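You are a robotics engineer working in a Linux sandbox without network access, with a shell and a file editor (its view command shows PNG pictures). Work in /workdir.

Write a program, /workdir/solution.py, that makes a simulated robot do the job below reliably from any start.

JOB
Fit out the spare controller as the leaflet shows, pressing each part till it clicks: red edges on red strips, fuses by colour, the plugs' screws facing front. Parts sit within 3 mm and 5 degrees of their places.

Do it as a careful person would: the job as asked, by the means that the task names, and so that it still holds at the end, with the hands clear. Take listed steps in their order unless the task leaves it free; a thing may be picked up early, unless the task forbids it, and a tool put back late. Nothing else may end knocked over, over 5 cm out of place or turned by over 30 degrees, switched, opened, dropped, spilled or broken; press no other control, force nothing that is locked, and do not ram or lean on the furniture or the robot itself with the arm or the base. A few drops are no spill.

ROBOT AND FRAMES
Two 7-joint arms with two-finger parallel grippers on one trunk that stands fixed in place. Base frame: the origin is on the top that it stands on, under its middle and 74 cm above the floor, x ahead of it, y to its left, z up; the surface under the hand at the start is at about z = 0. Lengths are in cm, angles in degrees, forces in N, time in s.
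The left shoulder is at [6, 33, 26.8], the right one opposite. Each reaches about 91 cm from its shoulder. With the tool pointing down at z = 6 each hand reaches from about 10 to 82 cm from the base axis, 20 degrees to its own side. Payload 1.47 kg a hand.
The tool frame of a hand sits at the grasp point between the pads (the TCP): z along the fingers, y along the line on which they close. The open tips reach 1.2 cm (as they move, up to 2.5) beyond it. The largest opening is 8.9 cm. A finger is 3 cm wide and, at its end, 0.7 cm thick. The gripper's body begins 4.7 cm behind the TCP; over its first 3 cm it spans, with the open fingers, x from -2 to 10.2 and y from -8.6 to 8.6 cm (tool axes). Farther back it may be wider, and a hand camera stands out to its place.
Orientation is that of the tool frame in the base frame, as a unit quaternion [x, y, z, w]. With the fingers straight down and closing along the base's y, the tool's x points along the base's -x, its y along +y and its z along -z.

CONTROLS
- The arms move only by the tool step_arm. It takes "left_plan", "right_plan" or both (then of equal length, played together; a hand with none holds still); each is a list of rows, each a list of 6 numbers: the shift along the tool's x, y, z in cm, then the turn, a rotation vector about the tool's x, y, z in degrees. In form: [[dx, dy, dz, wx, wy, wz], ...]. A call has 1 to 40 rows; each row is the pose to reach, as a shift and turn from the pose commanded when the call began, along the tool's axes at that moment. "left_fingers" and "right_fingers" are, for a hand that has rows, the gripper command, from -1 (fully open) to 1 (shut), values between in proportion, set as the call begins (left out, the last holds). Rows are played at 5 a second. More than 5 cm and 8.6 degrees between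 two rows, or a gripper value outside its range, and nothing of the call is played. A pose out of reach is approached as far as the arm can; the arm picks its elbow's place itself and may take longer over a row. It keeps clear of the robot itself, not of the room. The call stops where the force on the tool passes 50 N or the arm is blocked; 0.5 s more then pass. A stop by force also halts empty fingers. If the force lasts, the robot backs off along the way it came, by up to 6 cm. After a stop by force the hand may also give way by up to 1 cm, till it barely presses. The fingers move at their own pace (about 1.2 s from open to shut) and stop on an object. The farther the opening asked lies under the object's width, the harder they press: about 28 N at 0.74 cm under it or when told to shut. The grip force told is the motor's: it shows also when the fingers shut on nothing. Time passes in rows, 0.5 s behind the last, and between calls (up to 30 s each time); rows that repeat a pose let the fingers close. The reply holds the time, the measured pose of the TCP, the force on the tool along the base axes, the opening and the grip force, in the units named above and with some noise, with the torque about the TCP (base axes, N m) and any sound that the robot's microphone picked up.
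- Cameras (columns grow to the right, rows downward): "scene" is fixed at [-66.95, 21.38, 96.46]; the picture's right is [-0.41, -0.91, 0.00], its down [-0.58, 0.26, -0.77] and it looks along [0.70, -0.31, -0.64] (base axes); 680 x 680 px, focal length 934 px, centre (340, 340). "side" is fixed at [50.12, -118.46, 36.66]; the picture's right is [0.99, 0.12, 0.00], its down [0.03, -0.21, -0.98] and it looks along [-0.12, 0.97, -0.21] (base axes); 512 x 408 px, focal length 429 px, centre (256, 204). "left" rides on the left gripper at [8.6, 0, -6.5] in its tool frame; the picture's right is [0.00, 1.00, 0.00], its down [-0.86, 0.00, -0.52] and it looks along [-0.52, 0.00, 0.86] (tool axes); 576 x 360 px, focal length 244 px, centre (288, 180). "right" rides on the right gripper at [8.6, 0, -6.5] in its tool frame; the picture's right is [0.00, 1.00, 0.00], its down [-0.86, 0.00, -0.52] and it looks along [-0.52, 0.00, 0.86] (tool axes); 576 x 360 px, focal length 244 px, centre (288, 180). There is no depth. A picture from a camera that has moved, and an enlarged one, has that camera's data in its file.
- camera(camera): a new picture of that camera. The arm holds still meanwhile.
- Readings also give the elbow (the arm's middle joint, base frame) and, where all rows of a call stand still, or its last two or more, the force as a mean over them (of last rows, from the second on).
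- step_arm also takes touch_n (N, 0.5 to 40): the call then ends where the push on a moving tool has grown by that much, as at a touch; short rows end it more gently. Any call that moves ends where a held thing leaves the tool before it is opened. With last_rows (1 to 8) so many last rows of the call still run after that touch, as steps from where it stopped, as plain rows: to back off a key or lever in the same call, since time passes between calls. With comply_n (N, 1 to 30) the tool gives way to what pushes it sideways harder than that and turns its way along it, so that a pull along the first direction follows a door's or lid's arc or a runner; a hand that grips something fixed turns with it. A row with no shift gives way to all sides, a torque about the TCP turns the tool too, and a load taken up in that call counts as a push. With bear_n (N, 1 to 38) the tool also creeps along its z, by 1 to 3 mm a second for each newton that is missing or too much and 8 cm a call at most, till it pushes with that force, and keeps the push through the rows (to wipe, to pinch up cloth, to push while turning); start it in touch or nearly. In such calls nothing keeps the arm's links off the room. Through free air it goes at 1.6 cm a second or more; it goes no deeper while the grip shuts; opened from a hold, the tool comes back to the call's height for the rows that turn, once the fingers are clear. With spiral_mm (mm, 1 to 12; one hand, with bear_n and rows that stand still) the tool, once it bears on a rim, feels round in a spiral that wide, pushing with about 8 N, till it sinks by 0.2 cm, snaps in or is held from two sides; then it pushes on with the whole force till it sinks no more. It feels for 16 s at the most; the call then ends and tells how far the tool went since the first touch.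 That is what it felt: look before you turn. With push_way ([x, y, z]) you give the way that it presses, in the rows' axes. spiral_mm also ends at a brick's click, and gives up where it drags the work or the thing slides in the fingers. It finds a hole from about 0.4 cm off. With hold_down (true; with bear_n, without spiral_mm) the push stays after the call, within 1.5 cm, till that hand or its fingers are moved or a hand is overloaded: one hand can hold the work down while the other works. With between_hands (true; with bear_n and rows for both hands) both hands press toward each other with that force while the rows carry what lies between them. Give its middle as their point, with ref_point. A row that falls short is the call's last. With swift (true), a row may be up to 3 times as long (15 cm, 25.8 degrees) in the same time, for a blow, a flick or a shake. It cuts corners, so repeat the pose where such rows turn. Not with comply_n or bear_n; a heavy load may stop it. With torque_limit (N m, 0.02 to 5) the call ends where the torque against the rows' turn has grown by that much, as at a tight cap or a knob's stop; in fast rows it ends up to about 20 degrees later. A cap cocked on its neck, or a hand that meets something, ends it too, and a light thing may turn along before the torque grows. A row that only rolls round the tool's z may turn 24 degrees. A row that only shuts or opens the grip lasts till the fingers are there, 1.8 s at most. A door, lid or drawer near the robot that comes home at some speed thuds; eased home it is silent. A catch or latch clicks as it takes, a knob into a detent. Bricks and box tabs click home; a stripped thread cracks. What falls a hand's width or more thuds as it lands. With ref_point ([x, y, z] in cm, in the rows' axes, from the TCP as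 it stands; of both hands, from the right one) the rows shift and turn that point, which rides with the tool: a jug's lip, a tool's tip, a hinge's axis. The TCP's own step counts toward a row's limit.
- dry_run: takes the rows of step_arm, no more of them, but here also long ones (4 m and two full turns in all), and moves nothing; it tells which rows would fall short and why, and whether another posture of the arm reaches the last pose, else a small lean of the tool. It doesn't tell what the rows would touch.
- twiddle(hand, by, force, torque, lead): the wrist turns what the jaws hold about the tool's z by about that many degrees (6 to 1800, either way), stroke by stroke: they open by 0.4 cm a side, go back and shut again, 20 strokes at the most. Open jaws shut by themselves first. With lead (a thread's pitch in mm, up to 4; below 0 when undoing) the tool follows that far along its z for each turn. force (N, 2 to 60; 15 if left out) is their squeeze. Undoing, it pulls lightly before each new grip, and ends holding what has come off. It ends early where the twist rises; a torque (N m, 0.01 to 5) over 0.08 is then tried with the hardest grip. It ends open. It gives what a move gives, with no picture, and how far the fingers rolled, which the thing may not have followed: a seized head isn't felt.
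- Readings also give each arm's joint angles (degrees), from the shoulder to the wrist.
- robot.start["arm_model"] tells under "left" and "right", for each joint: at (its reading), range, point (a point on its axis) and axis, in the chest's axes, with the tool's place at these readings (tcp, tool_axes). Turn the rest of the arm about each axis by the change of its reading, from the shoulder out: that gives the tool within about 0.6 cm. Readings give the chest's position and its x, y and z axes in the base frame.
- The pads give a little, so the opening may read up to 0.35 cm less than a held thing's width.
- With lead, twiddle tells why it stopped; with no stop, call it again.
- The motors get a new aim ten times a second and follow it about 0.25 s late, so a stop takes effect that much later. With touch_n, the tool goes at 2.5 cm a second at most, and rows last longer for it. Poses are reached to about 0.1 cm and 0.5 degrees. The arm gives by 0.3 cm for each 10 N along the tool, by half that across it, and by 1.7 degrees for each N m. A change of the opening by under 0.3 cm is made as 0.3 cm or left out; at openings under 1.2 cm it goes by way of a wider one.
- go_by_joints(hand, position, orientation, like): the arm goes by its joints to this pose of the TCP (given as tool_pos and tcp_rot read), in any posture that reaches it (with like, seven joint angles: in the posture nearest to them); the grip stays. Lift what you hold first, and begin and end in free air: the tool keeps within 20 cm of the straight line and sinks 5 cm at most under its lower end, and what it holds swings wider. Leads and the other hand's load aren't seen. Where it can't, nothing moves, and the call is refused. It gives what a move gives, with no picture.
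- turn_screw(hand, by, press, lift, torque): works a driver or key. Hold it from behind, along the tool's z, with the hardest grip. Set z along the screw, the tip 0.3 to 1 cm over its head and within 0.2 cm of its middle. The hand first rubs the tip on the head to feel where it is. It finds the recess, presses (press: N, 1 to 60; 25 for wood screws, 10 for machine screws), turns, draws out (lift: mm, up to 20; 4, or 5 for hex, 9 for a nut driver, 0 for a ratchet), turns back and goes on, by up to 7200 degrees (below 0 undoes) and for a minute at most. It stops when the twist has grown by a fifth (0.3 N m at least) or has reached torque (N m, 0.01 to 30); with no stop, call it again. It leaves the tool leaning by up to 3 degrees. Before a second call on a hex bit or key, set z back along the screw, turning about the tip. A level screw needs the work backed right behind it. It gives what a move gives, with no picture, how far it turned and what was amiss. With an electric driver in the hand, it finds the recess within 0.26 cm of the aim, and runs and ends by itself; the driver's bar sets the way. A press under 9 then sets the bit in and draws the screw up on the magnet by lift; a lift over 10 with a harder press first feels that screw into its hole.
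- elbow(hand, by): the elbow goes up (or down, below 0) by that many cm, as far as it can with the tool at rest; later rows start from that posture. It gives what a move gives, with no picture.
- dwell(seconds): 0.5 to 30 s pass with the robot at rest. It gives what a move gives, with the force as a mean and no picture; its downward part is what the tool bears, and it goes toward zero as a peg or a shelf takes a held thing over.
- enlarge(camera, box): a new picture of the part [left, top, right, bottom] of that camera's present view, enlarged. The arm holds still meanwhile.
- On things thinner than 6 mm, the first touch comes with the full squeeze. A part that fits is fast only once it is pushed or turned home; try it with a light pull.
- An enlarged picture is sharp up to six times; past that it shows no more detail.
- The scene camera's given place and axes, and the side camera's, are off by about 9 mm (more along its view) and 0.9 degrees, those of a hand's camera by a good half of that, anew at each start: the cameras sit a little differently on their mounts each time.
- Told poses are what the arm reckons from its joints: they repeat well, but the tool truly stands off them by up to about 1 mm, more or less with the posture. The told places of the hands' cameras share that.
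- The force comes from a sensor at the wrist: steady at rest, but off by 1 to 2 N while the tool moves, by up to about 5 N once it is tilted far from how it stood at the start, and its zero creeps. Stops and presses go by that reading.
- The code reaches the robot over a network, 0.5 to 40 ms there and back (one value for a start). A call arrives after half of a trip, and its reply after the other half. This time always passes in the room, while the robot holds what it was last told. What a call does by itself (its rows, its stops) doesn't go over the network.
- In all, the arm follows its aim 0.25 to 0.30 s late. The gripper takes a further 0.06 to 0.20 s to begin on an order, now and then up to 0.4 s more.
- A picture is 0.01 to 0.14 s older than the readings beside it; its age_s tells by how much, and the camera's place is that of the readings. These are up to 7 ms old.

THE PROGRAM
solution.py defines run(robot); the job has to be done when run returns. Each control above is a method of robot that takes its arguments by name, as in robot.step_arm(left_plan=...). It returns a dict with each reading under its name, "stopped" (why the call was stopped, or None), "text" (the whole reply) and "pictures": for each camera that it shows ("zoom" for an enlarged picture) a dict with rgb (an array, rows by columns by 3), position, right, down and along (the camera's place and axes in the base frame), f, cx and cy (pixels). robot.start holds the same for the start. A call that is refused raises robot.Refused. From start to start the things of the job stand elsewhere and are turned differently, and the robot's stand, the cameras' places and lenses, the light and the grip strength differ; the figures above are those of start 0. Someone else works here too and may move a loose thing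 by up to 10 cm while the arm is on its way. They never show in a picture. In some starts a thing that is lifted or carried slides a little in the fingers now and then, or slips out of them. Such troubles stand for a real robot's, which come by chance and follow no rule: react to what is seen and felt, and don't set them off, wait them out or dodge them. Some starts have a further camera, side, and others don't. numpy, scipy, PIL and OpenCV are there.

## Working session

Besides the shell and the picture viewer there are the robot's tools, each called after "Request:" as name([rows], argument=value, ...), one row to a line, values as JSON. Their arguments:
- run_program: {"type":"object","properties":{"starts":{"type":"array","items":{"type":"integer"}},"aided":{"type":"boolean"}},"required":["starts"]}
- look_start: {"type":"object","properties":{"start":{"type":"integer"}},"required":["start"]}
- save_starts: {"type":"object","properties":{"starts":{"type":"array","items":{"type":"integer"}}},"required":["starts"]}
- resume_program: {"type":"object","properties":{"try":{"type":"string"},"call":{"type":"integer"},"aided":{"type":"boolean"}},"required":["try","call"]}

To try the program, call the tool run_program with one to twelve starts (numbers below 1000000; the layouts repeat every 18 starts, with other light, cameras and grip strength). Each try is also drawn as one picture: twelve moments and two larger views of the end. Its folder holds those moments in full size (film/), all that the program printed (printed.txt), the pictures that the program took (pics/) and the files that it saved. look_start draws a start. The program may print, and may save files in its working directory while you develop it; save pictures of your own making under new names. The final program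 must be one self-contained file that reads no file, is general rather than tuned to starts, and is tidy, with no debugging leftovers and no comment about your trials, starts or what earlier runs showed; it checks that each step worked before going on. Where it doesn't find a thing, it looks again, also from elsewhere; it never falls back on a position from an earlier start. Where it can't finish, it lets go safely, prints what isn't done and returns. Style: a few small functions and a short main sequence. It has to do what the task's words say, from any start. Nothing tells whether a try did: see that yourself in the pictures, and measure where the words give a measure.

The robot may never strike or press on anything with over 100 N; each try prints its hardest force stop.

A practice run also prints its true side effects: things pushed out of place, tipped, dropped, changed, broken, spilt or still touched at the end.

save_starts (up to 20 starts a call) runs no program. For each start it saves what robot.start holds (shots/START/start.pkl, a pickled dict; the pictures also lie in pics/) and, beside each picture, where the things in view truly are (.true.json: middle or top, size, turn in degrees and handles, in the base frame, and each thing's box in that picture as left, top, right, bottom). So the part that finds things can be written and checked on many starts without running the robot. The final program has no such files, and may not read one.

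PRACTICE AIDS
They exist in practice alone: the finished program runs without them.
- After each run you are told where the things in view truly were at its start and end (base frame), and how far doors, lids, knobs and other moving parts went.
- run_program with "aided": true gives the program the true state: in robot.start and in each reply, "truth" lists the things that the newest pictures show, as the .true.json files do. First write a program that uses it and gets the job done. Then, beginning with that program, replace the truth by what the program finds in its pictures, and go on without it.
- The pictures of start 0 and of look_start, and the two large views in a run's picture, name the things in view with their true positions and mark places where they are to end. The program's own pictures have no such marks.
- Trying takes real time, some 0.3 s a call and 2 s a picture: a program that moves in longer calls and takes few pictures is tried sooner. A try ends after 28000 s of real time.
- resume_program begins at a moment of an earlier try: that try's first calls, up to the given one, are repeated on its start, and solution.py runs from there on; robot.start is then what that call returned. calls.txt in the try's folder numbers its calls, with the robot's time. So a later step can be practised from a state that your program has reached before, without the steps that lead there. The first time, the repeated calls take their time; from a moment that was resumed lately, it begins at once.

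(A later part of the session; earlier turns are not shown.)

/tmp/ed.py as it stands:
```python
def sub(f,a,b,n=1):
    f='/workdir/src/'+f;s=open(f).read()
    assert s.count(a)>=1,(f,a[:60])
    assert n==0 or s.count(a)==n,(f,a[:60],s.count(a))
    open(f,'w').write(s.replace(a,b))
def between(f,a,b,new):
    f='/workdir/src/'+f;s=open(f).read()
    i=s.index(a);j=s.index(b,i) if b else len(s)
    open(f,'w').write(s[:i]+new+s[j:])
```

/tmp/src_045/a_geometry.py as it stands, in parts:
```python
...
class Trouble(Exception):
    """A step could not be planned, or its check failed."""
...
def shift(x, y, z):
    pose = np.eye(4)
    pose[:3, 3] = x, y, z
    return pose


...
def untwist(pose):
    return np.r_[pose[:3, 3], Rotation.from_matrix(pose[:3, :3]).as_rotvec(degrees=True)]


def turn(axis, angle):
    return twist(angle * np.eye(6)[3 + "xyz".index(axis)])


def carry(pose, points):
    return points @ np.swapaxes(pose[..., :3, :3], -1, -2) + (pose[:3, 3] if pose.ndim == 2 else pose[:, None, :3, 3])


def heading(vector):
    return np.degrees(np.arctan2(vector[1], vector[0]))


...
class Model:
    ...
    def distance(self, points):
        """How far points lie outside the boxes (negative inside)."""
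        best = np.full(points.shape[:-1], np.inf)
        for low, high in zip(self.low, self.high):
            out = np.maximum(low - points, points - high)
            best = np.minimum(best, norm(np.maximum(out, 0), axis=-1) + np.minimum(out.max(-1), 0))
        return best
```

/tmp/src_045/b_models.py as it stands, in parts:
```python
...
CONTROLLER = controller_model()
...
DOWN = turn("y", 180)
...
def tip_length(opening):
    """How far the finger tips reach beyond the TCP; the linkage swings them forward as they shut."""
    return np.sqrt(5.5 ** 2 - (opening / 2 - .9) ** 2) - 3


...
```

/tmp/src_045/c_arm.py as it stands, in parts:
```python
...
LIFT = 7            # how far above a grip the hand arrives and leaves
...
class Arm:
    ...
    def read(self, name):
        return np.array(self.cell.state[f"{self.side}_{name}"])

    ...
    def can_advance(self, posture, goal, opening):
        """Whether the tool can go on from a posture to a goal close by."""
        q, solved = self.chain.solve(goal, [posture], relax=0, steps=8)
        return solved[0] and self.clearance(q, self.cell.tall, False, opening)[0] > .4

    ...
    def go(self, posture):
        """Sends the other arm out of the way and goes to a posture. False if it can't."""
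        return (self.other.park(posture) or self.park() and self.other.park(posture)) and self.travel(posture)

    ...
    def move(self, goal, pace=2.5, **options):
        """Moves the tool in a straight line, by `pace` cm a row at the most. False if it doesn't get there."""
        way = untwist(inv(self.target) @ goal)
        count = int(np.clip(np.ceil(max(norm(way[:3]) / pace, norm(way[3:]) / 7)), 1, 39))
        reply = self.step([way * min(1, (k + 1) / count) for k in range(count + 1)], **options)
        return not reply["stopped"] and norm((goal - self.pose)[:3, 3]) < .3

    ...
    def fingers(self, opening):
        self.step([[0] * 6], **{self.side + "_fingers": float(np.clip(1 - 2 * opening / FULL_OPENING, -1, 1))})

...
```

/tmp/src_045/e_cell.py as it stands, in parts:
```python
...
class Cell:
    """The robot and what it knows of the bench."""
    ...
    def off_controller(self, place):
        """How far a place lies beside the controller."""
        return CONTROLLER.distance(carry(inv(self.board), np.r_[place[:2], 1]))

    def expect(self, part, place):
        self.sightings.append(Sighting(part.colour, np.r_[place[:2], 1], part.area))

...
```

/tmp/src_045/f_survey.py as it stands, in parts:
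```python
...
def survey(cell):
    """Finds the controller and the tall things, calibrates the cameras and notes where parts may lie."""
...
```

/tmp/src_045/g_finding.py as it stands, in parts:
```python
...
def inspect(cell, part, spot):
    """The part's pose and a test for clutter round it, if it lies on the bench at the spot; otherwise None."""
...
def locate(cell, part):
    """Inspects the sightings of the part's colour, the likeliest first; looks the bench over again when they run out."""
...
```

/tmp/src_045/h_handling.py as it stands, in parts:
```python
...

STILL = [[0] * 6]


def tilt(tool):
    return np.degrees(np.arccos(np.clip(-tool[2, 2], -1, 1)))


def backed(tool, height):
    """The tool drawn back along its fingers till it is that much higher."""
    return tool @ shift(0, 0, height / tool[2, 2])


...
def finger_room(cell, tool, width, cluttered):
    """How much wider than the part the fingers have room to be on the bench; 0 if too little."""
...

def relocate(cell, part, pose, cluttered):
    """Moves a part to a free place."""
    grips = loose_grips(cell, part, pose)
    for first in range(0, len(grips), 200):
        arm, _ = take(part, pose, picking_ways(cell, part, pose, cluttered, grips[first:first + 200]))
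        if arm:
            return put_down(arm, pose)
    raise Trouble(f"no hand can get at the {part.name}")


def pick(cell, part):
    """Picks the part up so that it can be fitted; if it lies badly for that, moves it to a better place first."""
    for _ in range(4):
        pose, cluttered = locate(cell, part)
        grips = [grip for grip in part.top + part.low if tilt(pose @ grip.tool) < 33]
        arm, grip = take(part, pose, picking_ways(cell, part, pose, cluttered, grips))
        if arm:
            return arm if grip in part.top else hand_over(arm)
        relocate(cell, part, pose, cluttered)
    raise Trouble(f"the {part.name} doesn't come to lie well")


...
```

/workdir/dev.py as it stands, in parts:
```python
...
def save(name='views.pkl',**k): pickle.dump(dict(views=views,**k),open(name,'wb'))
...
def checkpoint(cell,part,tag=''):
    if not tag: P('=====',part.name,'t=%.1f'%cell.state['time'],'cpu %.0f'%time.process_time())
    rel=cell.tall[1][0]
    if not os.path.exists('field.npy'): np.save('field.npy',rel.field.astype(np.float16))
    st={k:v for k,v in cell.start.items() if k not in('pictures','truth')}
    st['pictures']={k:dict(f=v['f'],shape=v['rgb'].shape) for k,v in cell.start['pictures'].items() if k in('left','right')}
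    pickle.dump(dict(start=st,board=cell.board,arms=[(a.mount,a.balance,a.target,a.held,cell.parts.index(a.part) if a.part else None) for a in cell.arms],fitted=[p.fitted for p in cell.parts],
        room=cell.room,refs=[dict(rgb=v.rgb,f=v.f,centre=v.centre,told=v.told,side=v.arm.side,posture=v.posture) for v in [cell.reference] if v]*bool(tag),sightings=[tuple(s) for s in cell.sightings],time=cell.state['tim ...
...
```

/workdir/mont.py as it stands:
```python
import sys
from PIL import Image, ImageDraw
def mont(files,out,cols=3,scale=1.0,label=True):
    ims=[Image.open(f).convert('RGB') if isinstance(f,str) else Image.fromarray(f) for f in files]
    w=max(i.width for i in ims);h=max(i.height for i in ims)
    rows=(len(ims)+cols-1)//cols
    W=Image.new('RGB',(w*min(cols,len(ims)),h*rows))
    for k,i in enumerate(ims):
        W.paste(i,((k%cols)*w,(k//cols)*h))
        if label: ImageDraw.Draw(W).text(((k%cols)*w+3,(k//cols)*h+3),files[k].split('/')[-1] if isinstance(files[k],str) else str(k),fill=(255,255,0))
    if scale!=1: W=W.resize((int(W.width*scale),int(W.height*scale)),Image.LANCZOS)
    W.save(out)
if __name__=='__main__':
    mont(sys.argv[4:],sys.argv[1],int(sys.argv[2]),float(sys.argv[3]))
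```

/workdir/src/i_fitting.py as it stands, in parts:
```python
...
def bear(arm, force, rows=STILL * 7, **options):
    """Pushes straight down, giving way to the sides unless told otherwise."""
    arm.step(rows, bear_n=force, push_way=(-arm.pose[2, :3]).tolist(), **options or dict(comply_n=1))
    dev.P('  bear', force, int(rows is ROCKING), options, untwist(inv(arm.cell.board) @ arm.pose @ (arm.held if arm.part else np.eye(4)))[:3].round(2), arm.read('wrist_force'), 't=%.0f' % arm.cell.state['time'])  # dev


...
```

View /workdir/v/m.png

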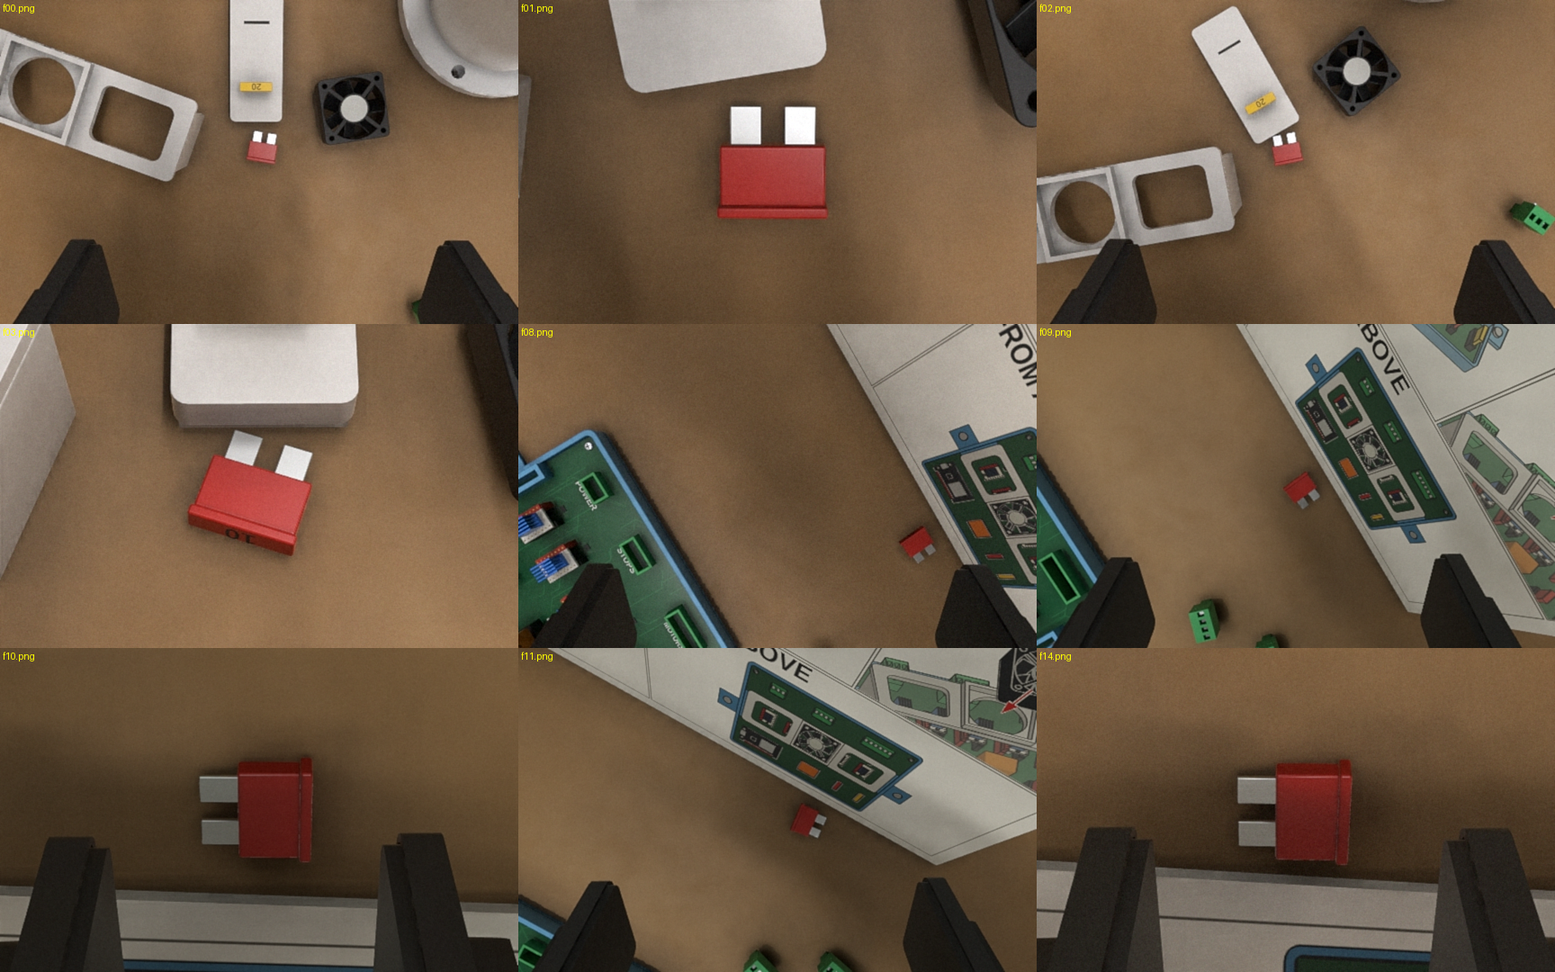

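```bash
cd /workdir && cat > /tmp/loose.py <<'E'
import glob,re,os
for d in sorted(glob.glob('/workdir/runs/03[89]*')+glob.glob('/workdir/runs/04[05]*')+glob.glob('/workdir/runs/05*')):
    if not os.path.exists(d+'/dbg.txt'): continue
    L=open(d+'/dbg.txt').read().splitlines();part='bridge0';spot=''
    for i,l in enumerate(L):
        if l.startswith('====='): part=l[6:l.index(' t=')]
        if l.startswith('inspect'): spot=re.search(r'\[(.*?)\]',l).group(1)
        if l.startswith('stray '): spot='STRAY '+re.search(r'\[(.*?)\]',l).group(1)
        if l.startswith('ways') and 'loose' in l:
            nxt=[m for m in L[i+1:i+60] if m.startswith(('hover','grasp','TROUBLE','put down','ways'))]
            h=next((m for m in nxt[:1] if m.startswith('hover')),'');g=next((m for m in nxt[:2] if m.startswith('grasp')),'')
            end=next((m for m in nxt if m.startswith(('TROUBLE','put down','ways'))),'')
            print(os.path.basename(d)[2:],'%-16s'%part,l.split("'")[1],h[h.find('tilt'):],' '.join(x[:4] for x in g.split()[1:3]),'|','OK' if end.startswith('put') else end[8+len(part):][:34],'|',' '.join(spot.split()))
        if 'no hand can' in l: print('     ',os.path.basename(d),l[:70],spot)
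E
python3 /tmp/loose.py
```

```text
8_start21 yellow fuse      0.3 r loose 1.4 tilt 0 1.89 1.88 | OK | 51.7 -43.6 1.
8_start22 stepper driver 2 2.4 l loose 1.4 tilt 36 2.49 2.49 | OK | 6.9 -19.4 1.
8_start22 yellow fuse      0.4 r loose 1.4 tilt 0 1.88 1.88 | OK | 47.6 -26.7 1.
8_start23 3-pole plug      1.7 l loose 1.4 tilt 18 1.33 1.38 | OK | 16.6 -28.5 1.
8_start27 stepper driver 2 1.5 l loose 1.4 tilt 0 2.03 2.03 | OK | 19.1 -7.9 1.
8_start27 stepper driver 5 2.6 l loose 1.4 tilt 0 2.24 2.62 | OK | 20.4 -8.5 1.
      038_start28 TROUBLE stepper driver 2 no hand can get at the stepper driver 2 t=257 30.8 -7.6  1. 
8_start28 stepper driver 3 2.8 r loose 1.4 tilt 36 2.48 2.49 | OK | 9.8 0.2 1.
8_start28 red fuse         2.1 r loose 1.4 tilt 0 1.89 1.88 | OK | 37.4 -39. 1.
8_start29 fan              1.4 l loose 1.4 tilt 18 4.0 3.99 | OK | 13.1 -22.8 1.
8_start30 yellow fuse      0.5 r loose 1.4 tilt 0 1.89 1.88 | OK | 38.3 -34.9 1.
8_start32 stepper driver 2 2.4 l loose 1.4 tilt 36  |  the stepper driver 2 is no longer | 9.9 -3. 1.
8_start34 yellow fuse      3.2 r loose 1.4 tilt 18 1.89 1.88 | OK | 21.6 -40.1 1.
8_start35 stepper driver 2 3.1 l loose 1.4 tilt 15 0.0 2.15 |  the fingers missed the stepper dr | 20.1 -9.7 1.
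8_start35 stepper driver 4 0.9 l loose 1.4 tilt 0 2.05 2.04 | OK | 18.5 -9.2 1.
8_start35 processor board  1.9 l loose 1.4 tilt 36 5.08 5.08 | OK | 14.1 -0. 1.
8_start35 yellow fuse      2.5 r loose 1.4 tilt 18 1.89 1.88 | OK | 22.1 -36.6 1.
8_start35 yellow fuse      1.7 l loose 1.4 tilt 18 1.77 1.88 | OK | 24.7 -24.7 1.
9_start24 stepper driver 2 2.4 l loose 1.4 tilt 15 2.28 2.29 | OK | 18.1 -13.7 1.
9_start24 processor board  1.3 r loose 1.4 tilt 18 2.84 2.86 | OK | 6.5 6.6 1.
9_start24 processor board  2.2 l loose 1.4 tilt 18  |  the fingers met something beside  | STRAY [29.0, -17.5, 3.0
9_start24 processor board  2.7 l loose 1.4 tilt 3  |  the fingers met something beside  | STRAY [29.0, -17.7, 2.6
9_start24 processor board  2.0 r loose 1.4 tilt 18  |  the fingers met something beside  | STRAY [28.9, -17.8, 2.6
9_start24 processor board  2.5 r loose 1.4 tilt 18  |  the fingers met something beside  | STRAY [28.9, -17.8, 2.8
9_start24 processor board  4.3 l loose 1.4 tilt 23  |  the fingers met something beside  | STRAY [29.0, -17.9, 2.6
9_start24 processor board  2.4 r loose 1.4 tilt 18  |  the fingers met something beside  | STRAY [28.9, -17.8, 2.8
9_start24 relay            1.4 l loose 1.4 tilt 0 3.2 3.19 | OK | 20.1 -21.9 1.
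9_start24 yellow fuse      0.5 r loose 1.4 tilt 0 1.88 1.88 | OK | 47. -29.8 1.
9_start24 yellow fuse      2.4 l loose 1.4 tilt 3 0.72 1.88 |  the fingers missed the yellow fus | 40.4 -2.9 1.
9_start24 yellow fuse      2.0 l loose 1.4 tilt 3 0.68 1.88 |  the fingers missed the yellow fus | 42.3 -4. 1.
9_start24 yellow fuse      2.6 l loose 1.4 tilt 2 0.8 1.88 |  the fingers missed the yellow fus | 44.1 -5.1 1.
9_start24 yellow fuse      3.1 l loose 1.4 tilt 3 0.72 1.88 |  the fingers missed the yellow fus | 46.1 -6.2 1.
9_start24 yellow fuse      5.0 l loose 1.4 tilt 3 0.68 1.88 |  the fingers missed the yellow fus | 47.8 -7.3 1.
      039_start24 TROUBLE yellow fuse no hand can get at the yellow fuse t=2547 49.7 -8.4  1. 
9_start24 6-pole plug      4.1 r loose 1.0 tilt 28  |  the 6-pole plug is no longer wher | STRAY [30.1, -20.6, 4.0
9_start24 6-pole plug      4.0 r loose 1.4 tilt 35 1.32 2.85 |  the fingers missed the 6-pole plu | STRAY [30.1, -20.6, 4.0
9_start24 6-pole plug      4.8 l loose 1.4 tilt 21  |  the 6-pole plug is no longer wher | STRAY [30.0, -20.4, 3.8
9_start24 6-pole plug      4.5 r loose 1.4 tilt 37  |  the 6-pole plug is no longer wher | STRAY [30.1, -20.3, 4.0
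9_start24 6-pole plug      5.5 r loose 1.4 tilt 21  |  the fingers met something beside  | STRAY [30.1, -20.4, 3.8
9_start24 fan bridge       4.1 r loose 1.4 tilt 39 4.76 4.79 | OK | 67.8 -16.5 1.
9_start24 fan bridge       3.3 r loose 1.4 tilt 15 0.4 1.29 |  the fingers missed the fan bridge | 36.5 -7.5 1.
9_start24 fan bridge       3.3 r loose 1.4 tilt 15 0.4 1.28 |  the fingers missed the fan bridge | 36.2 -7.6 1.
9_start24 fan bridge       3.5 r loose 1.4 tilt 15 0.4 1.28 |  the fingers missed the fan bridge | 36.3 -7.3 1.
9_start24 fan bridge       4.0 r loose 1.4 tilt 15 0.4 1.29 |  the fingers missed the fan bridge | 36.8 -7.7 1.
9_start24 fan bridge       3.9 r loose 1.4 tilt 15 0.4 1.29 |  the fingers missed the fan bridge | 37.3 -8. 1.
9_start24 fan bridge       3.5 r loose 1.4 tilt 15 0.4 1.30 |  the fingers missed the fan bridge | 32.2 -13.4 1.
9_start24 fan              3.2 l loose 1.4 tilt 1 4.0 3.99 | OK | STRAY [30.4, -12.4, 3.0
9_start39 stepper driver 4 4.6 l loose 1.4 tilt 23 0.0 1.00 |  the fingers missed the stepper dr | 47.6 -6.2 1.
9_start39 stepper driver 4 4.7 r loose 1.4 tilt 15 2.27 2.29 | OK | 47.5 -6.4 1.
      039_start39 TROUBLE red fuse no hand can get at the red fuse t=2051 STRAY [34.6, -18.1, 1.6
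      039_start39 TROUBLE red fuse no hand can get at the red fuse t=2087 STRAY [34.7, -18.0, 1.4
      039_start39 TROUBLE red fuse no hand can get at the red fuse t=2124 STRAY [34.7, -18.0, 1.4
      039_start39 TROUBLE red fuse no hand can get at the red fuse t=2160 STRAY [34.7, -17.7, 0.6
      039_start39 TROUBLE red fuse no hand can get at the red fuse t=2196 STRAY [34.7, -18.0, 1.4
      039_start39 TROUBLE red fuse no hand can get at the red fuse t=2232 STRAY [34.7, -17.8, 0.6
9_start39 yellow fuse      0.5 r loose 1.4 tilt 0 1.87 1.88 | OK | 51.8 -43.2 1.
9_start39 3-pole plug      4.3 r loose 1.4 tilt 23  |  the 3-pole plug is no longer wher | STRAY [33.5, -25.3, 2.8
      039_start39 TROUBLE 4-pole plug no hand can get at the 4-pole plug t=3706 STRAY [37.6, -27.5, 2.4
      039_start39 TROUBLE 4-pole plug no hand can get at the 4-pole plug t=3743 STRAY [37.6, -27.5, 2.4
      039_start39 TROUBLE 4-pole plug no hand can get at the 4-pole plug t=3780 STRAY [37.6, -27.5, 2.2
      039_start39 TROUBLE 4-pole plug no hand can get at the 4-pole plug t=3817 STRAY [37.6, -27.5, 2.2
      039_start39 TROUBLE 4-pole plug no hand can get at the 4-pole plug t=3854 STRAY [37.6, -27.5, 2.2
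      039_start39 TROUBLE 4-pole plug no hand can get at the 4-pole plug t=3891 STRAY [37.6, -27.5, 2.2
9_start39 6-pole plug      3.9 l loose 1.4 tilt 19  |  the 6-pole plug is no longer wher | STRAY [32.7, -22.2, 1.6
9_start39 6-pole plug      3.4 l loose 1.4 tilt 18 3.02 3.03 | OK | STRAY [32.9, -22.3, 2.4
9_start39 fan bridge       3.0 r loose 1.4 tilt 1  |  the fan bridge is no longer where | 28.5 -25.2 1.
9_start39 fan bridge       1.8 r loose 1.4 tilt 20 4.75 4.82 | OK | 36. -28.8 1.
0_start38 stepper driver 2 0.8 l loose 1.4 tilt 0  |  the stepper driver 2 is no longer | 29.2 -2.2 1.
0_start38 stepper driver 4 2.0 r loose 1.4   |  '4.0 r loose 1.4', '4.1 r loose 1 | 25.9 26.5 1.
0_start38 stepper driver 4 3.9 r loose 1.4 tilt 39 2.0 2.03 | OK | 25.9 26.5 1.
0_start38 4-pole plug      2.2 r loose 1.4 tilt 13 2.04 2.01 | OK | 27.3 -39.1 1.
0_start40 stepper driver 3 2.2 l loose 1.4   |  '4.7 l loose 1.4', '4.8 l loose 1 | 6.5 -19.7 1.
0_start40 stepper driver 3 4.5 l loose 1.4 tilt 15 2.24 2.34 | OK | 6.5 -19.7 1.
0_start40 stepper driver 4 2.2 r loose 1.4   |  '4.3 r loose 1.4', '4.5 r loose 1 | 31.7 22.3 1.
0_start40 stepper driver 4 4.2 r loose 1.4   |  '4.7 r loose 1.4', '4.8 r loose 1 | 31.7 22.3 1.
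0_start40 stepper driver 4 4.7 r loose 1.4   |  '5.5 r loose 1.4', '5.5 r loose 1 | 31.7 22.3 1.
0_start40 stepper driver 4 5.5 r loose 1.4   |  '6.1 r loose 1.4', '6.1 r loose 1 | 31.7 22.3 1.
0_start40 stepper driver 4 6.0 r loose 1.4   |  '6.7 r loose 1.4', '6.9 r loose 1 | 31.7 22.3 1.
0_start40 stepper driver 4 6.6 r loose 1.4   |  '7.6 r loose 1.4', '7.7 r loose 1 | 31.7 22.3 1.
0_start40 stepper driver 4 7.6 r loose 1.4 tilt 19 1.99 2.07 | OK | 31.7 22.3 1.
0_start40 stepper driver 5 3.4 r loose 1.4 tilt 13 2.03 2.03 | OK | 51. -15.3 1.
0_start40 yellow fuse      1.2 r loose 1.4 tilt 1 1.89 1.87 | OK | 47.9 -26.2 1.
0_start41 3-pole plug      2.1 l loose 1.4 tilt 13 1.52 1.50 | OK | 16.8 -28.9 1.
0_start42 stepper driver 1 5.0 l loose 1.4 tilt 15 1.11 2.16 |  the fingers missed the stepper dr | 18. -13.9 1.
0_start42 stepper driver 1 3.2 l loose 1.4 tilt 0 1.76 2.03 |  the stepper driver 1 is caught t= | STRAY 19.6 -13.2 1.3 35.5 -99.8 27.1
0_start42 stepper driver 3 4.8 l loose 1.4 tilt 15 1.35 2.16 |  the stepper driver 3 is caught t= | 18.1 -14.4 1.
0_start42 stepper driver 3 4.9 r loose 1.0 tilt 13 0.89 2.02 |  the fingers missed the stepper dr | STRAY 18.3 -12.3 1.1 61. -91.1 46.9
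0_start42 processor board  2.6 r loose 1.4 tilt 13 2.83 2.86 | OK | 6.2 6.3 1.
0_start42 red fuse         2.6 r loose 1.4 tilt 0 1.97 1.94 | OK | 46.8 -48.2 1.
0_start42 yellow fuse      1.7 r loose 1.4 tilt 1 1.89 1.87 | OK | 46.9 -30. 1.
0_start42 fan bridge       4.9 r loose 1.4 tilt 26 4.75 4.82 | OK | 67.9 -16.8 1.
0_start43 stepper driver 1 5.1 l loose 1.4 tilt 20 2.0 2.16 | OK | 26.3 -2. 1.
0_start43 stepper driver 2 3.1 r loose 1.4 tilt 13 2.05 2.03 | OK | 8.6 20.8 1.
0_start43 stepper driver 2 1.3 r loose 1.4 tilt 0 2.05 2.03 | OK | 7.9 9.2 1.
0_start44 bridge0          3.2 l loose 1.4 tilt 1 4.77 4.82 | OK | 27.8 -20.3 1.
0_start44 red fuse         7.1 r loose 1.4 tilt 39 1.83 2.15 | OK | STRAY 31.5 -4.9 1.7 14.4 86.3 10.5
0_start44 fan              2.9 l loose 1.4 tilt 0 4.0 3.99 | OK | 14.4 -24.1 1.
0_start45 stepper driver 2 0.7 l loose 1.4 tilt 0 2.03 2.03 | OK | 19.2 -8.1 1.
0_start45 fan              6.0 r loose 1.4 tilt 13 4.01 3.99 | OK | 14.7 -41.1 1.
5_start46 stepper driver 3 6.7 l loose 1.0 tilt 26 2.11 2.15 | OK | 9.7 0.3 1.
5_start46 red fuse         1.6 r loose 1.4 tilt 0 1.87 1.87 | OK | 37.3 -38.8 1.
5_start46 fan              4.3 l loose 1.4   | r loose 1.4', '4.0 r loose 1.4', ' | 14.9 -39.2 1.
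5_start46 fan              4.0 r loose 1.4 tilt 26 4.01 3.99 | OK | 14.9 -39.2 1.
5_start47 stepper driver 4 1.2 r loose 1.4 tilt 0 2.04 2.02 | OK | 43.1 -19.2 1.
5_start47 fan              2.8 l loose 1.4 tilt 13 3.99 3.98 | OK | 13.1 -23.1 1.
5_start48 yellow fuse      1.3 r loose 1.4 tilt 0 1.88 1.87 | OK | 38.3 -34. 1.
5_start49 relay            3.2 l loose 1.4 tilt 1 0.91 2.27 |  the fingers missed the relay t=88 | 25.8 -1.8 1.
5_start49 relay            3.6 l loose 1.4 tilt 1 0.97 2.27 |  the fingers missed the relay t=97 | 25.9 -1.5 1.
5_start49 relay            3.3 l loose 1.4 tilt 1 2.28 2.27 | OK | 26.1 -1.3 1.
5_start50 stepper driver 2 4.1 l loose 1.4 tilt 26 2.08 2.16 | OK | 9.9 -3. 1.
5_start50 stepper driver 5 2.7 l loose 1.4 tilt 0 2.04 2.02 | OK | 51.6 -13.6 1.
5_start50 relay            5.7 l loose 1.4 tilt 26 2.39 2.37 | OK | 27.3 10.5 1.
5_start50 yellow fuse      2.1 l loose 1.4 tilt 0 1.89 1.87 | OK | 41.8 -25.6 1.
5_start51 stepper driver 1 1.3 r loose 1.4 tilt 0 2.05 2.02 | OK | 27.9 7.2 1.
5_start51 stepper driver 4 5.5 l loose 1.4   |  '5.6 r loose 1.4', '5.8 l loose 1 | 5.8 8.7 1.
5_start51 stepper driver 4 5.6 r loose 1.4   |  '4.8 r loose 1.4', '5.5 r loose 1 | 5.8 8.7 1.
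5_start51 stepper driver 4 4.6 r loose 1.4 tilt 15 2.16 2.33 | OK | 5.8 8.7 1.
5_start51 red fuse         4.2 l loose 1.4 tilt 13 0.68 1.88 |  the fingers missed the red fuse t | 21.2 -23. 1.
5_start51 red fuse         10.8 l loose 1.4 tilt 52 0.73 1.95 |  the fingers missed the red fuse t | 21.5 -23.7 1.
5_start51 red fuse         2.8 l loose 1.4 tilt 0 1.87 1.87 | OK | 22.1 -23.9 1.
5_start51 red fuse         8.6 r loose 1.4 tilt 2 0.73 1.88 |  the fingers missed the red fuse t | 39.2 -0.7 1.
5_start51 red fuse         8.1 r loose 1.4 tilt 3 0.64 1.88 |  the fingers missed the red fuse t | 39.5 -2.5 1.
5_start51 red fuse         9.4 l loose 1.4 tilt 3 0.59 1.88 |  the fingers missed the red fuse t | 39.8 -4.7 1.
      045_start51 TROUBLE red fuse no hand can get at the red fuse t=1516 40.2 -6.9  1. 
      045_start51 TROUBLE red fuse no hand can get at the red fuse t=1538 40.2 -7.   1. 
      045_start51 TROUBLE red fuse no hand can get at the red fuse t=1559 40.2 -7.   1. 
      045_start51 TROUBLE red fuse no hand can get at the red fuse t=1588 40.2 -7.   1. 
5_start52 yellow fuse      2.5 r loose 1.4 tilt 13 1.88 1.88 | OK | 21.5 -40. 1.
5_start53 stepper driver 1 4.8 l loose 1.4 tilt 15 0.83 2.16 |  the fingers missed the stepper dr | 20. -9.8 1.
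5_start53 stepper driver 1 4.0 l loose 1.4 tilt 13 0.83 2.03 |  the fingers missed the stepper dr | STRAY 20.9 -11. 1.4 -73.7 -83.6 -57.7
5_start53 stepper driver 1 4.2 l loose 1.0 tilt 0 0.52 2.03 |  the fingers missed the stepper dr | STRAY 20.9 -11.1 1.2 -73.9 -83.6 -57.3
5_start53 stepper driver 1 4.6 l loose 1.0 tilt 0 0.83 2.03 |  the fingers missed the stepper dr | STRAY 20.8 -11. 1.3 -72.6 -84.4 -56.4
5_start53 stepper driver 1 6.7 r loose 1.4 tilt 15 2.29 2.29 | OK | STRAY 20.1 -10.8 1. -66.9 -87.8 -51.6
5_start53 processor board  1.3 l loose 1.4 tilt 13 5.07 5.09 | OK | 12.9 -2.1 1.
5_start53 yellow fuse      3.7 r loose 1.4 tilt 13 1.87 1.88 | OK | 22.1 -36.7 1.
```

```bash
cd /workdir && cat > /tmp/ed2.py <<'E'
from ed import *
f='h_handling.py'
sub(f,'''def pick(cell, part):
    """Picks the part up so that it can be fitted; if it lies badly for that, moves it to a better place first."""
    for _ in range(4):''','''def ways_out(cell, part, pose, cluttered):
    """The ways in which a part that lies hemmed in on the bench can slide into the open, the best first."""
    skin = carry(pose, part.model.skin(.4))
    foot, compass = skin * [1, 1, 0] + [0, 0, .3], [turn("z", angle)[:3, 0] for angle in range(0, 360, 30)]

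    def blocked(way):
        return cluttered(foot + way) or CONTROLLER.distance(carry(inv(cell.board), foot + way)).min() < 0

    def crowding(way):
        return sum(blocked(way + reach * side) for side in compass for reach in (1, 2))

    ways = [DRAG * side for side in compass if not any(blocked(reach * side) for reach in np.arange(1, DRAG + 1))]
    dev.P('crowding', crowding(0), [(round(heading(w)), crowding(w)) for w in ways], 'low %.2f' % skin[:, 2].min())  # dev
    return sorted((way for way in ways if crowding(way) < crowding(0) and skin[:, 2].min() < .3), key=crowding)


def drag(cell, part, pose, cluttered):
    """Draws a part that lies hemmed in into the open, with the shut fingers on its top. False if there is no way to."""
    skin = carry(pose, part.model.skin(.2))
    top = np.r_[skin[skin[:, 2] > skin[:, 2].max() - .2, :2].mean(0), skin[:, 2].max()]
    tools = [shift(*top) @ turn("z", angle) @ turn("x", lean) @ DOWN @ shift(0, 0, -tip_length(0))
             for lean in (0, 18) for angle in range(0, 360, 20)]
    for way in ways_out(cell, part, pose, cluttered)[:3]:
        roomy = [tool for tool in tools if all(finger_room(cell, shift(*way * share) @ tool, 0, cluttered) for share in (0, .5, 1))]
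        starts, costs = [backed(tool, LIFT) for tool in roomy], [tilt(tool) / 15 for tool in roomy]
        options = [(cost, arm, roomy[k], q) for arm in cell.arms if roomy for cost, k, q in arm.options(starts, costs, .8, False, 1)[:6]]
        for _, arm, tool, q in sorted(options, key=lambda option: option[0]):
            if arm.can_advance(q, tool, 1) and arm.can_advance(q, shift(*way) @ tool, 1) and arm.go(q):
                arm.fingers(0)
                arm.move(backed(tool, 1))
                if not arm.move(shift(0, 0, -.3) @ tool, pace=.2, touch_n=2):
                    bear(arm, DRAG_FORCE, [[*way @ arm.pose[:3, :3] * min(k / 12, 1), 0, 0, 0] for k in range(15)], comply_n=10)
                arm.move(backed(arm.target, LIFT), pace=1.5)
                cell.expect(part, top + way)
                dev.P('dragged', arm.side, way.round(1), 'tilt %.0f' % tilt(tool))  # dev
                return True
    return False


def pick(cell, part):
    """Picks the part up so that it can be fitted; if it lies badly for that, moves it to a better place first."""
    for round_ in range(5):''')
sub(f,'''        relocate(cell, part, pose, cluttered)
    raise Trouble(f"the {part.name} doesn't come''','''        if round_ % 2 or not drag(cell, part, pose, cluttered):
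            relocate(cell, part, pose, cluttered)
    raise Trouble(f"the {part.name} doesn't come''')
sub(f,'''STILL = [[0] * 6]
''','''STILL = [[0] * 6]
DRAG, DRAG_FORCE = 3, 4
''')
E
python3 /tmp/ed2.py; cat > exp/e48.py <<'E'
_wo=ways_out
def ways_out(cell, part, pose, cluttered):
    w=_wo(cell, part, pose, cluttered)
    if w: return w
    foot=carry(pose, part.model.skin(.4))* [1, 1, 0] + [0, 0, .3]
    return [DRAG*s for s in [turn("z", angle)[:3, 0] for angle in range(0, 360, 45)] if not any(cluttered(foot+r*s) or cell.off_controller(pose[:3,3]+r*s)<3 for r in (1,2,3,4))]
def run(robot):
    cell = Cell(robot)
    survey(cell)
    dev.checkpoint(cell, cell.parts[0])
    for k in (7,8,0,6,5,9,11,13):
        part=cell.parts[k]
        try:
            pose, cl = locate(cell, part)
            if carry(pose, part.model.corners)[:,2].min()>.3: continue
            ok=drag(cell, part, pose, cl)
            if ok:
                got=inspect(cell, part, cell.sightings[-1].place) or inspect(cell, part, carry(pose, part.model.middle)*[1,1,0]+[0,0,1])
                dev.P('RES',part.name,untwist(pose).round(1),'->',got and (carry(got[0],part.model.middle)-carry(pose,part.model.middle)).round(1), got and untwist(got[0]@inv(pose))[3:].round())
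            else: dev.P('RES',part.name,'no drag')
        except Trouble as t: dev.P('TROUBLE',t)
    dev.save()
E
python3 build.py exp/e48.py
```

```text
1770 lines
```

Request:
run_program(starts=[51,53])

```text
start 51: the program ran to its end; ended at 526 s after 251 calls; force stops 0; side effects: none; picture: runs/050_start51/film.png
truly, at the start (base frame, cm): stepper driver middle [6.3, 8.2, 0.7], turned 130.0 degrees; stepper driver middle [25.9, 25.2, 0.7], turned 23.0 degrees; stepper driver middle [27.4, 6.8, 0.7], turned 36.0 degrees; stepper driver middle [29.9, 0.8, 0.7], turned 53.0 degrees; stepper driver middle [28.1, 17.5, 0.7], turned -69.0 degrees; processor board middle [28.3, 40.5, 0.7], turned -94.0 degrees; relay middle [38.2, 41.0, 0.9], turned 64.0 degrees; red fuse middle [20.8, -23.6, 0.2], turned -100.0 degrees; yellow fuse middle [21.2, -27.2, 1.4], turned -91.0 degrees; small terminal plug middle [10.1, -12.5, 1.1], turned -65.0 degrees; medium terminal plug middle [29.6, -5.1, 1.1], turned -107.0 degrees; large terminal plug middle [31.8, -9.8, 1.1], turned -102.0 degrees; fan bridge middle [33.0, -26.9, 2.2], turned -20.0 degrees; fan middle [15.2, -26.0, 0.8], turned -171.0 degrees; controller leaflet middle [50.5, 9.6, 13.3], turned -89.0 degrees; fuse holder middle [21.2, -29.2, 0.6], turned -91.0 degrees
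truly, at the end (base frame, cm): stepper driver middle [6.3, 8.2, 0.7], turned 130.0 degrees; stepper driver middle [25.9, 25.2, 0.7], turned 23.0 degrees; stepper driver middle [27.4, 6.8, 0.7], turned 36.0 degrees; stepper driver middle [29.9, 0.8, 0.7], turned 55.0 degrees; stepper driver middle [28.1, 17.5, 0.7], turned -69.0 degrees; processor board middle [30.8, 40.5, 0.7], turned -94.0 degrees; relay middle [41.2, 40.9, 0.9], turned 64.0 degrees; red fuse middle [21.2, -23.1, 0.2], turned -101.0 degrees; yellow fuse middle [21.2, -27.2, 1.4], turned -91.0 degrees; small terminal plug middle [13.1, -12.5, 1.1], turned -65.0 degrees; medium terminal plug middle [29.6, -5.1, 1.1], turned -107.0 degrees; large terminal plug middle [34.8, -9.8, 1.1], turned -102.0 degrees; fan bridge middle [33.0, -26.9, 2.2], turned -20.0 degrees; fan middle [15.2, -22.9, 0.8], turned -171.0 degrees; fuse holder middle [21.2, -29.2, 0.6], turned -91.0 degrees; belt idler middle [14.0, -43.5, 0.6], turned -90.0 degrees

start 53: the program ran to its end; ended at 478 s after 225 calls; force stops 0; side effects: none; picture: runs/050_start53/film.png
truly, at the start (base frame, cm): stepper driver middle [40.3, -7.3, 0.7], turned 60.0 degrees; stepper driver middle [20.4, -10.4, 0.7], turned 116.0 degrees; stepper driver middle [29.7, 10.9, 0.7], turned -167.0 degrees; stepper driver middle [46.5, 12.3, 0.7], turned 94.0 degrees; stepper driver middle [37.0, 1.5, 0.7], turned -95.0 degrees; processor board middle [13.2, -1.9, 0.7], turned 81.0 degrees; relay middle [38.5, 12.5, 0.9], turned -11.0 degrees; red fuse middle [40.7, -51.7, 0.2], turned 88.0 degrees; yellow fuse middle [21.5, -37.3, 0.2], turned -168.0 degrees; small terminal plug middle [24.1, -29.9, 1.1], turned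 -94.0 degrees; medium terminal plug middle [33.6, -29.3, 1.1], turned -88.0 degrees; large terminal plug middle [43.2, -30.0, 1.1], turned -107.0 degrees; fan bridge middle [25.1, -56.7, 2.2], turned 4.0 degrees; fan middle [38.1, -43.9, 0.8], turned -121.0 degrees; controller leaflet middle [59.8, -15.2, 13.3], turned -90.0 degrees; fuse holder middle [30.5, -44.5, 0.6], turned -90.0 degrees
truly, at the end (base frame, cm): stepper driver middle [40.3, -7.3, 0.7], turned 60.0 degrees; stepper driver middle [20.2, -10.3, 0.7], turned 115.0 degrees; stepper driver middle [29.7, 10.9, 0.7], turned -167.0 degrees; stepper driver middle [46.5, 12.3, 0.7], turned 94.0 degrees; stepper driver middle [37.0, 1.5, 0.7], turned -95.0 degrees; processor board middle [13.2, -1.9, 0.7], turned 81.0 degrees; relay middle [41.5, 12.5, 0.9], turned -11.0 degrees; red fuse middle [43.6, -51.2, 0.2], turned 86.0 degrees; yellow fuse middle [21.1, -37.4, 0.2], turned -170.0 degrees; small terminal plug middle [27.0, -30.0, 1.1], turned -94.0 degrees; medium terminal plug middle [33.6, -29.3, 1.1], turned -88.0 degrees; large terminal plug middle [46.1, -30.0, 1.1], turned -107.0 degrees; fan bridge middle [25.1, -56.7, 2.2], turned 4.0 degrees; fan middle [41.0, -43.9, 0.8], turned -121.0 degrees; fuse holder middle [30.5, -44.5, 0.6], turned -90.0 degrees; belt idler middle [29.2, -63.5, 0.6], turned -90.0 degrees
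```

```bash
cd /workdir && for s in 51 53; do grep -e ^RES -e TROUBLE -e '~' -e ^crowd -e ^dragged -e '  bear' runs/050_start$s/dbg.txt | cut -c1-230; tail -3 runs/050_start$s/printed.txt; done
```

```text
crowding 8 [(0, np.int64(11)), (30, np.int64(3)), (60, np.int64(0)), (90, np.int64(0)), (120, np.int64(0)), (150, np.int64(2)), (180, np.int64(11))] low 0.05
  bear 4 0 {'comply_n': 10} [27.49  3.83  2.43] [-1.2  3.1  6.2] t=94
dragged left [1.5 2.6 0. ] tilt 0
RES red fuse [ 20.6 -24.4   0.2 -73.8 -62.8 -78.6] -> [0.4 0.4 0. ] [ 0.  0. -1.]
crowding 0 [(0, np.int64(0)), (30, np.int64(0)), (60, np.int64(0)), (90, np.int64(0)), (120, np.int64(5)), (150, np.int64(9)), (180, np.int64(10)), (-150, np.int64(7)), (-120, np.int64(5)), (-90, np.int64(7)), (-60, np.int64(3)), 
  bear 4 0 {'comply_n': 10} [ 6.64 14.09  3.21] [-0.1 -0.1  0.1] t=145
dragged left [3. 0. 0.] tilt 0
RES stepper driver 1 [  29.2   -0.1    1.  -108.6  -54.2  -84.5] -> [-0.  0. -0.] [-0.  0.  2.]
crowding 0 [(0, np.int64(0)), (30, np.int64(0)), (60, np.int64(0)), (90, np.int64(0)), (120, np.int64(0)), (150, np.int64(0)), (180, np.int64(0)), (-150, np.int64(0)), (-120, np.int64(0)), (-90, np.int64(0)), (-60, np.int64(0)), (
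  bear 4 0 {'comply_n': 10} [-33.59  23.16   4.19] [-1.4 -0.1  3.6] t=187
dragged left [3. 0. 0.] tilt 0
RES relay [ 36.7  41.6   0.9 -56.3  87.1 -88.5] -> [ 3. -0. -0.] [ 0. -0. -0.]
crowding 0 [(0, np.int64(0)), (30, np.int64(0)), (60, np.int64(0)), (90, np.int64(0)), (120, np.int64(0)), (150, np.int64(0)), (180, np.int64(0)), (-150, np.int64(0)), (-120, np.int64(0)), (-90, np.int64(0)), (-60, np.int64(0)), (
  bear 4 0 {'comply_n': 10} [-33.34  12.99   3.68] [-1.2  0.1  3.8] t=244
dragged left [3. 0. 0.] tilt 0
RES processor board [ 28.3  40.4   0.    0.4  -0.  -93.9] -> [ 2.5  0.1 -0. ] [ 0. -0.  0.]
crowding 0 [(0, np.int64(0)), (30, np.int64(0)), (60, np.int64(0)), (90, np.int64(0)), (120, np.int64(0)), (150, np.int64(0)), (180, np.int64(0)), (-150, np.int64(0)), (-120, np.int64(0)), (-90, np.int64(0)), (-60, np.int64(0)), (
  bear 4 0 {'comply_n': 10} [19.52 -5.53  4.5 ] [-1.5 -0.7  4. ] t=366
dragged left [3. 0. 0.] tilt 0
RES 3-pole plug [ 10.1 -12.4   0.   -0.1   0.1 -65. ] -> [ 2.9  0.  -0. ] [ 0.  0. -1.]
crowding 0 [(0, np.int64(0)), (30, np.int64(0)), (60, np.int64(0)), (90, np.int64(3)), (150, np.int64(6)), (180, np.int64(0)), (-150, np.int64(0)), (-120, np.int64(0)), (-90, np.int64(0)), (-60, np.int64(0)), (-30, np.int64(0))] l
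  bear 4 0 {'comply_n': 10} [17.   16.44  4.59] [-1.2 -1.6  6. ] t=441
dragged right [3. 0. 0.] tilt 0
RES 6-pole plug [  31.8   -9.8    0.1   -0.7   -0.7 -101.3] -> [ 3. -0. -0.] [-0.  0.  0.]
crowding 3 [(60, np.int64(6)), (90, np.int64(0)), (120, np.int64(0)), (150, np.int64(2)), (180, np.int64(10)), (-120, np.int64(12)), (-90, np.int64(4)), (-60, np.int64(10))] low -0.08
  bear 4 0 {'comply_n': 10} [29.34 -3.61  3.93] [ 0.2 -1.8  4. ] t=512
dragged left [0. 3. 0.] tilt 18
RES fan [ 15.1 -26.   -0.1   0.1  -0.1   8.8] -> [0.  3.2 0.1] [ 0. -0. 90.]
crowding 0 [(0, np.int64(0)), (30, np.int64(0)), (60, np.int64(0)), (90, np.int64(0)), (120, np.int64(1)), (150, np.int64(0)), (180, np.int64(0)), (-150, np.int64(0)), (-120, np.int64(0)), (-90, np.int64(0)), (-60, np.int64(0)), (
  bear 4 0 {'comply_n': 10} [39.13 15.29  2.98] [-0.7  0.4  2.8] t=93
dragged right [3. 0. 0.] tilt 0
RES red fuse [ 40.7 -50.7   0.2  66.2 -68.9  68.9] -> [2.9 0.5 0.1] [-0.  0. -2.]
crowding 0 [(0, np.int64(0)), (30, np.int64(0)), (60, np.int64(0)), (90, np.int64(0)), (120, np.int64(0)), (150, np.int64(0)), (180, np.int64(0)), (-150, np.int64(0)), (-120, np.int64(0)), (-90, np.int64(0)), (-60, np.int64(0)), (
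  bear 4 0 {'comply_n': 10} [24.   -2.73  2.45] [-1.9  1.1  4.3] t=121
dragged right [3. 0. 0.] tilt 18
RES yellow fuse [  20.5  -37.5    0.2 -117.8  -12.7 -122.5] -> [-0.4  0.  -0. ] [ 0. -1. -2.]
crowding 11 [(90, np.int64(10)), (120, np.int64(3)), (150, np.int64(0)), (180, np.int64(0)), (-150, np.int64(0)), (-120, np.int64(3))] low -0.01
  bear 4 0 {'comply_n': 10} [ -3.61 -10.5    3.58] [ 0.1 -0.3  0. ] t=166
dragged left [-2.6  1.5  0. ] tilt 0
RES stepper driver 1 [ 20.8 -11.4   1.  -58.1 -92.4 -44.8] -> [-0.2  0.1  0. ] [ 0. -0. -0.]
crowding 0 [(0, np.int64(0)), (30, np.int64(0)), (60, np.int64(0)), (90, np.int64(0)), (120, np.int64(0)), (150, np.int64(0)), (180, np.int64(0)), (-150, np.int64(0)), (-120, np.int64(0)), (-90, np.int64(0)), (-60, np.int64(0)), (
  bear 4 0 {'comply_n': 10} [-25.2   12.85   4.25] [-1.  -0.5  3.5] t=203
dragged left [3. 0. 0.] tilt 0
RES relay [  38.8   14.1    0.9  -11.5 -121.8  119.9] -> [ 3. -0.  0.] [-1. -1.  0.]
crowding 0 [(0, np.int64(0)), (30, np.int64(0)), (60, np.int64(0)), (90, np.int64(0)), (120, np.int64(0)), (150, np.int64(0)), (180, np.int64(0)), (-150, np.int64(0)), (-120, np.int64(0)), (-90, np.int64(0)), (-60, np.int64(0)), (
RES processor board no drag
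crowding 0 [(0, np.int64(0)), (30, np.int64(0)), (60, np.int64(0)), (90, np.int64(0)), (120, np.int64(0)), (150, np.int64(0)), (180, np.int64(0)), (-150, np.int64(0)), (-120, np.int64(0)), (-90, np.int64(0)), (-60, np.int64(0)), (
  bear 4 0 {'comply_n': 10} [17.06 -1.49  4.57] [-1.  -0.2  3.5] t=342
dragged left [3. 0. 0.] tilt 0
RES 3-pole plug [ 24.  -29.9  -0.    0.3   0.2 -94.4] -> [ 2.9 -0.   0. ] [0. 0. 0.]
crowding 0 [(0, np.int64(0)), (30, np.int64(0)), (60, np.int64(0)), (90, np.int64(0)), (120, np.int64(0)), (150, np.int64(0)), (180, np.int64(0)), (-150, np.int64(0)), (-120, np.int64(0)), (-90, np.int64(0)), (-60, np.int64(0)), (
  bear 4 0 {'comply_n': 10} [17.01 17.73  4.57] [-1.2  0.2  3.6] t=418
dragged right [3. 0. 0.] tilt 0
RES 6-pole plug [  43.1  -30.     0.1    0.1    0.2 -107. ] -> [ 2.9 -0.  -0. ] [-0. -0. -0.]
crowding 0 [(0, np.int64(0)), (30, np.int64(0)), (60, np.int64(0)), (90, np.int64(0)), (120, np.int64(1)), (150, np.int64(8)), (180, np.int64(10)), (-150, np.int64(8)), (-120, np.int64(1)), (-90, np.int64(0)), (-60, np.int64(0)), 
  bear 4 0 {'comply_n': 10} [30.87 12.76  3.94] [0.6 0.  3. ] t=471
dragged right [3. 0. 0.] tilt 0
RES fan [ 38.1 -43.9  -0.   -0.1   0.   59.3] -> [ 2.8 -0.  -0. ] [-0. -0. -0.]
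```

```bash
cd /workdir && ls runs/045_start49/ | grep -c png; grep -n -B3 -A3 "missed the relay" runs/045_start49/dbg.txt | cut -c1-160 | head -30; ls runs/045_start49/*track* | head -12; python3 mont.py v/m.png 3 0.9 runs/045_start49/o001_track_*.png runs/045_start49/o006_track_*.png runs/045_start49/o011_track_*.png runs/045_start49/o003_track_*.png runs/045_start49/o005_track_1.png
```

```text
129
451-ways ['3.2 l loose 1.4', '3.4 l loose 1.4', '3.6 r loose 1.4', '3.6 l loose 1.4']
452-hover left [-0.03  0.01 -0.03 -0.13  0.23  0.16] share 0.87 tilt 1
453-grasp 0.91 2.270000000000001 0.9 [-0.5 -1.   5.2]
454:TROUBLE relay the fingers missed the relay t=886
455-strays [[26.4, -3.1, 2.2]] [1.9 0.5]
456-  guess relay [ 27.9  -2.    0.9  62.2 -78.8 -78.2] share 0.72 alike 1.87 of 16.22
457-  guess relay [ 27.9  -2.    0.9 -75.3 -59.3  60.2] share 0.72 alike 1.86 of 16.23
--
499-ways ['3.6 l loose 1.4', '3.6 r loose 1.4', '3.8 l loose 1.0', '3.9 r loose 1.0']
500-hover left [ 0.    0.02 -0.04  0.03 -0.07 -0.  ] share 0.86 tilt 1
501-grasp 0.97 2.2700000000000005 0.5 [-0.5 -0.9  4.2]
502:TROUBLE relay the fingers missed the relay t=970
503-strays [[26.9, -2.6, 2.2]] [2.6]
504-  guess relay [ 28.   -1.8   0.9  61.1 -79.7 -78.2] share 0.68 alike 1.59 of 16.29
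505-  guess relay [ 28.   -1.8   0.9 -76.  -58.3  60.1] share 0.68 alike 1.61 of 16.29
runs/045_start49/o001_track_0.png
runs/045_start49/o001_track_1.png
runs/045_start49/o002_track_0.png
runs/045_start49/o003_track_0.png
runs/045_start49/o003_track_1.png
runs/045_start49/o004_track_0.png
runs/045_start49/o004_track_1.png
runs/045_start49/o005_track_0.png
runs/045_start49/o005_track_1.png
runs/045_start49/o006_track_0.png
runs/045_start49/o006_track_1.png
runs/045_start49/o007_track_0.png
```

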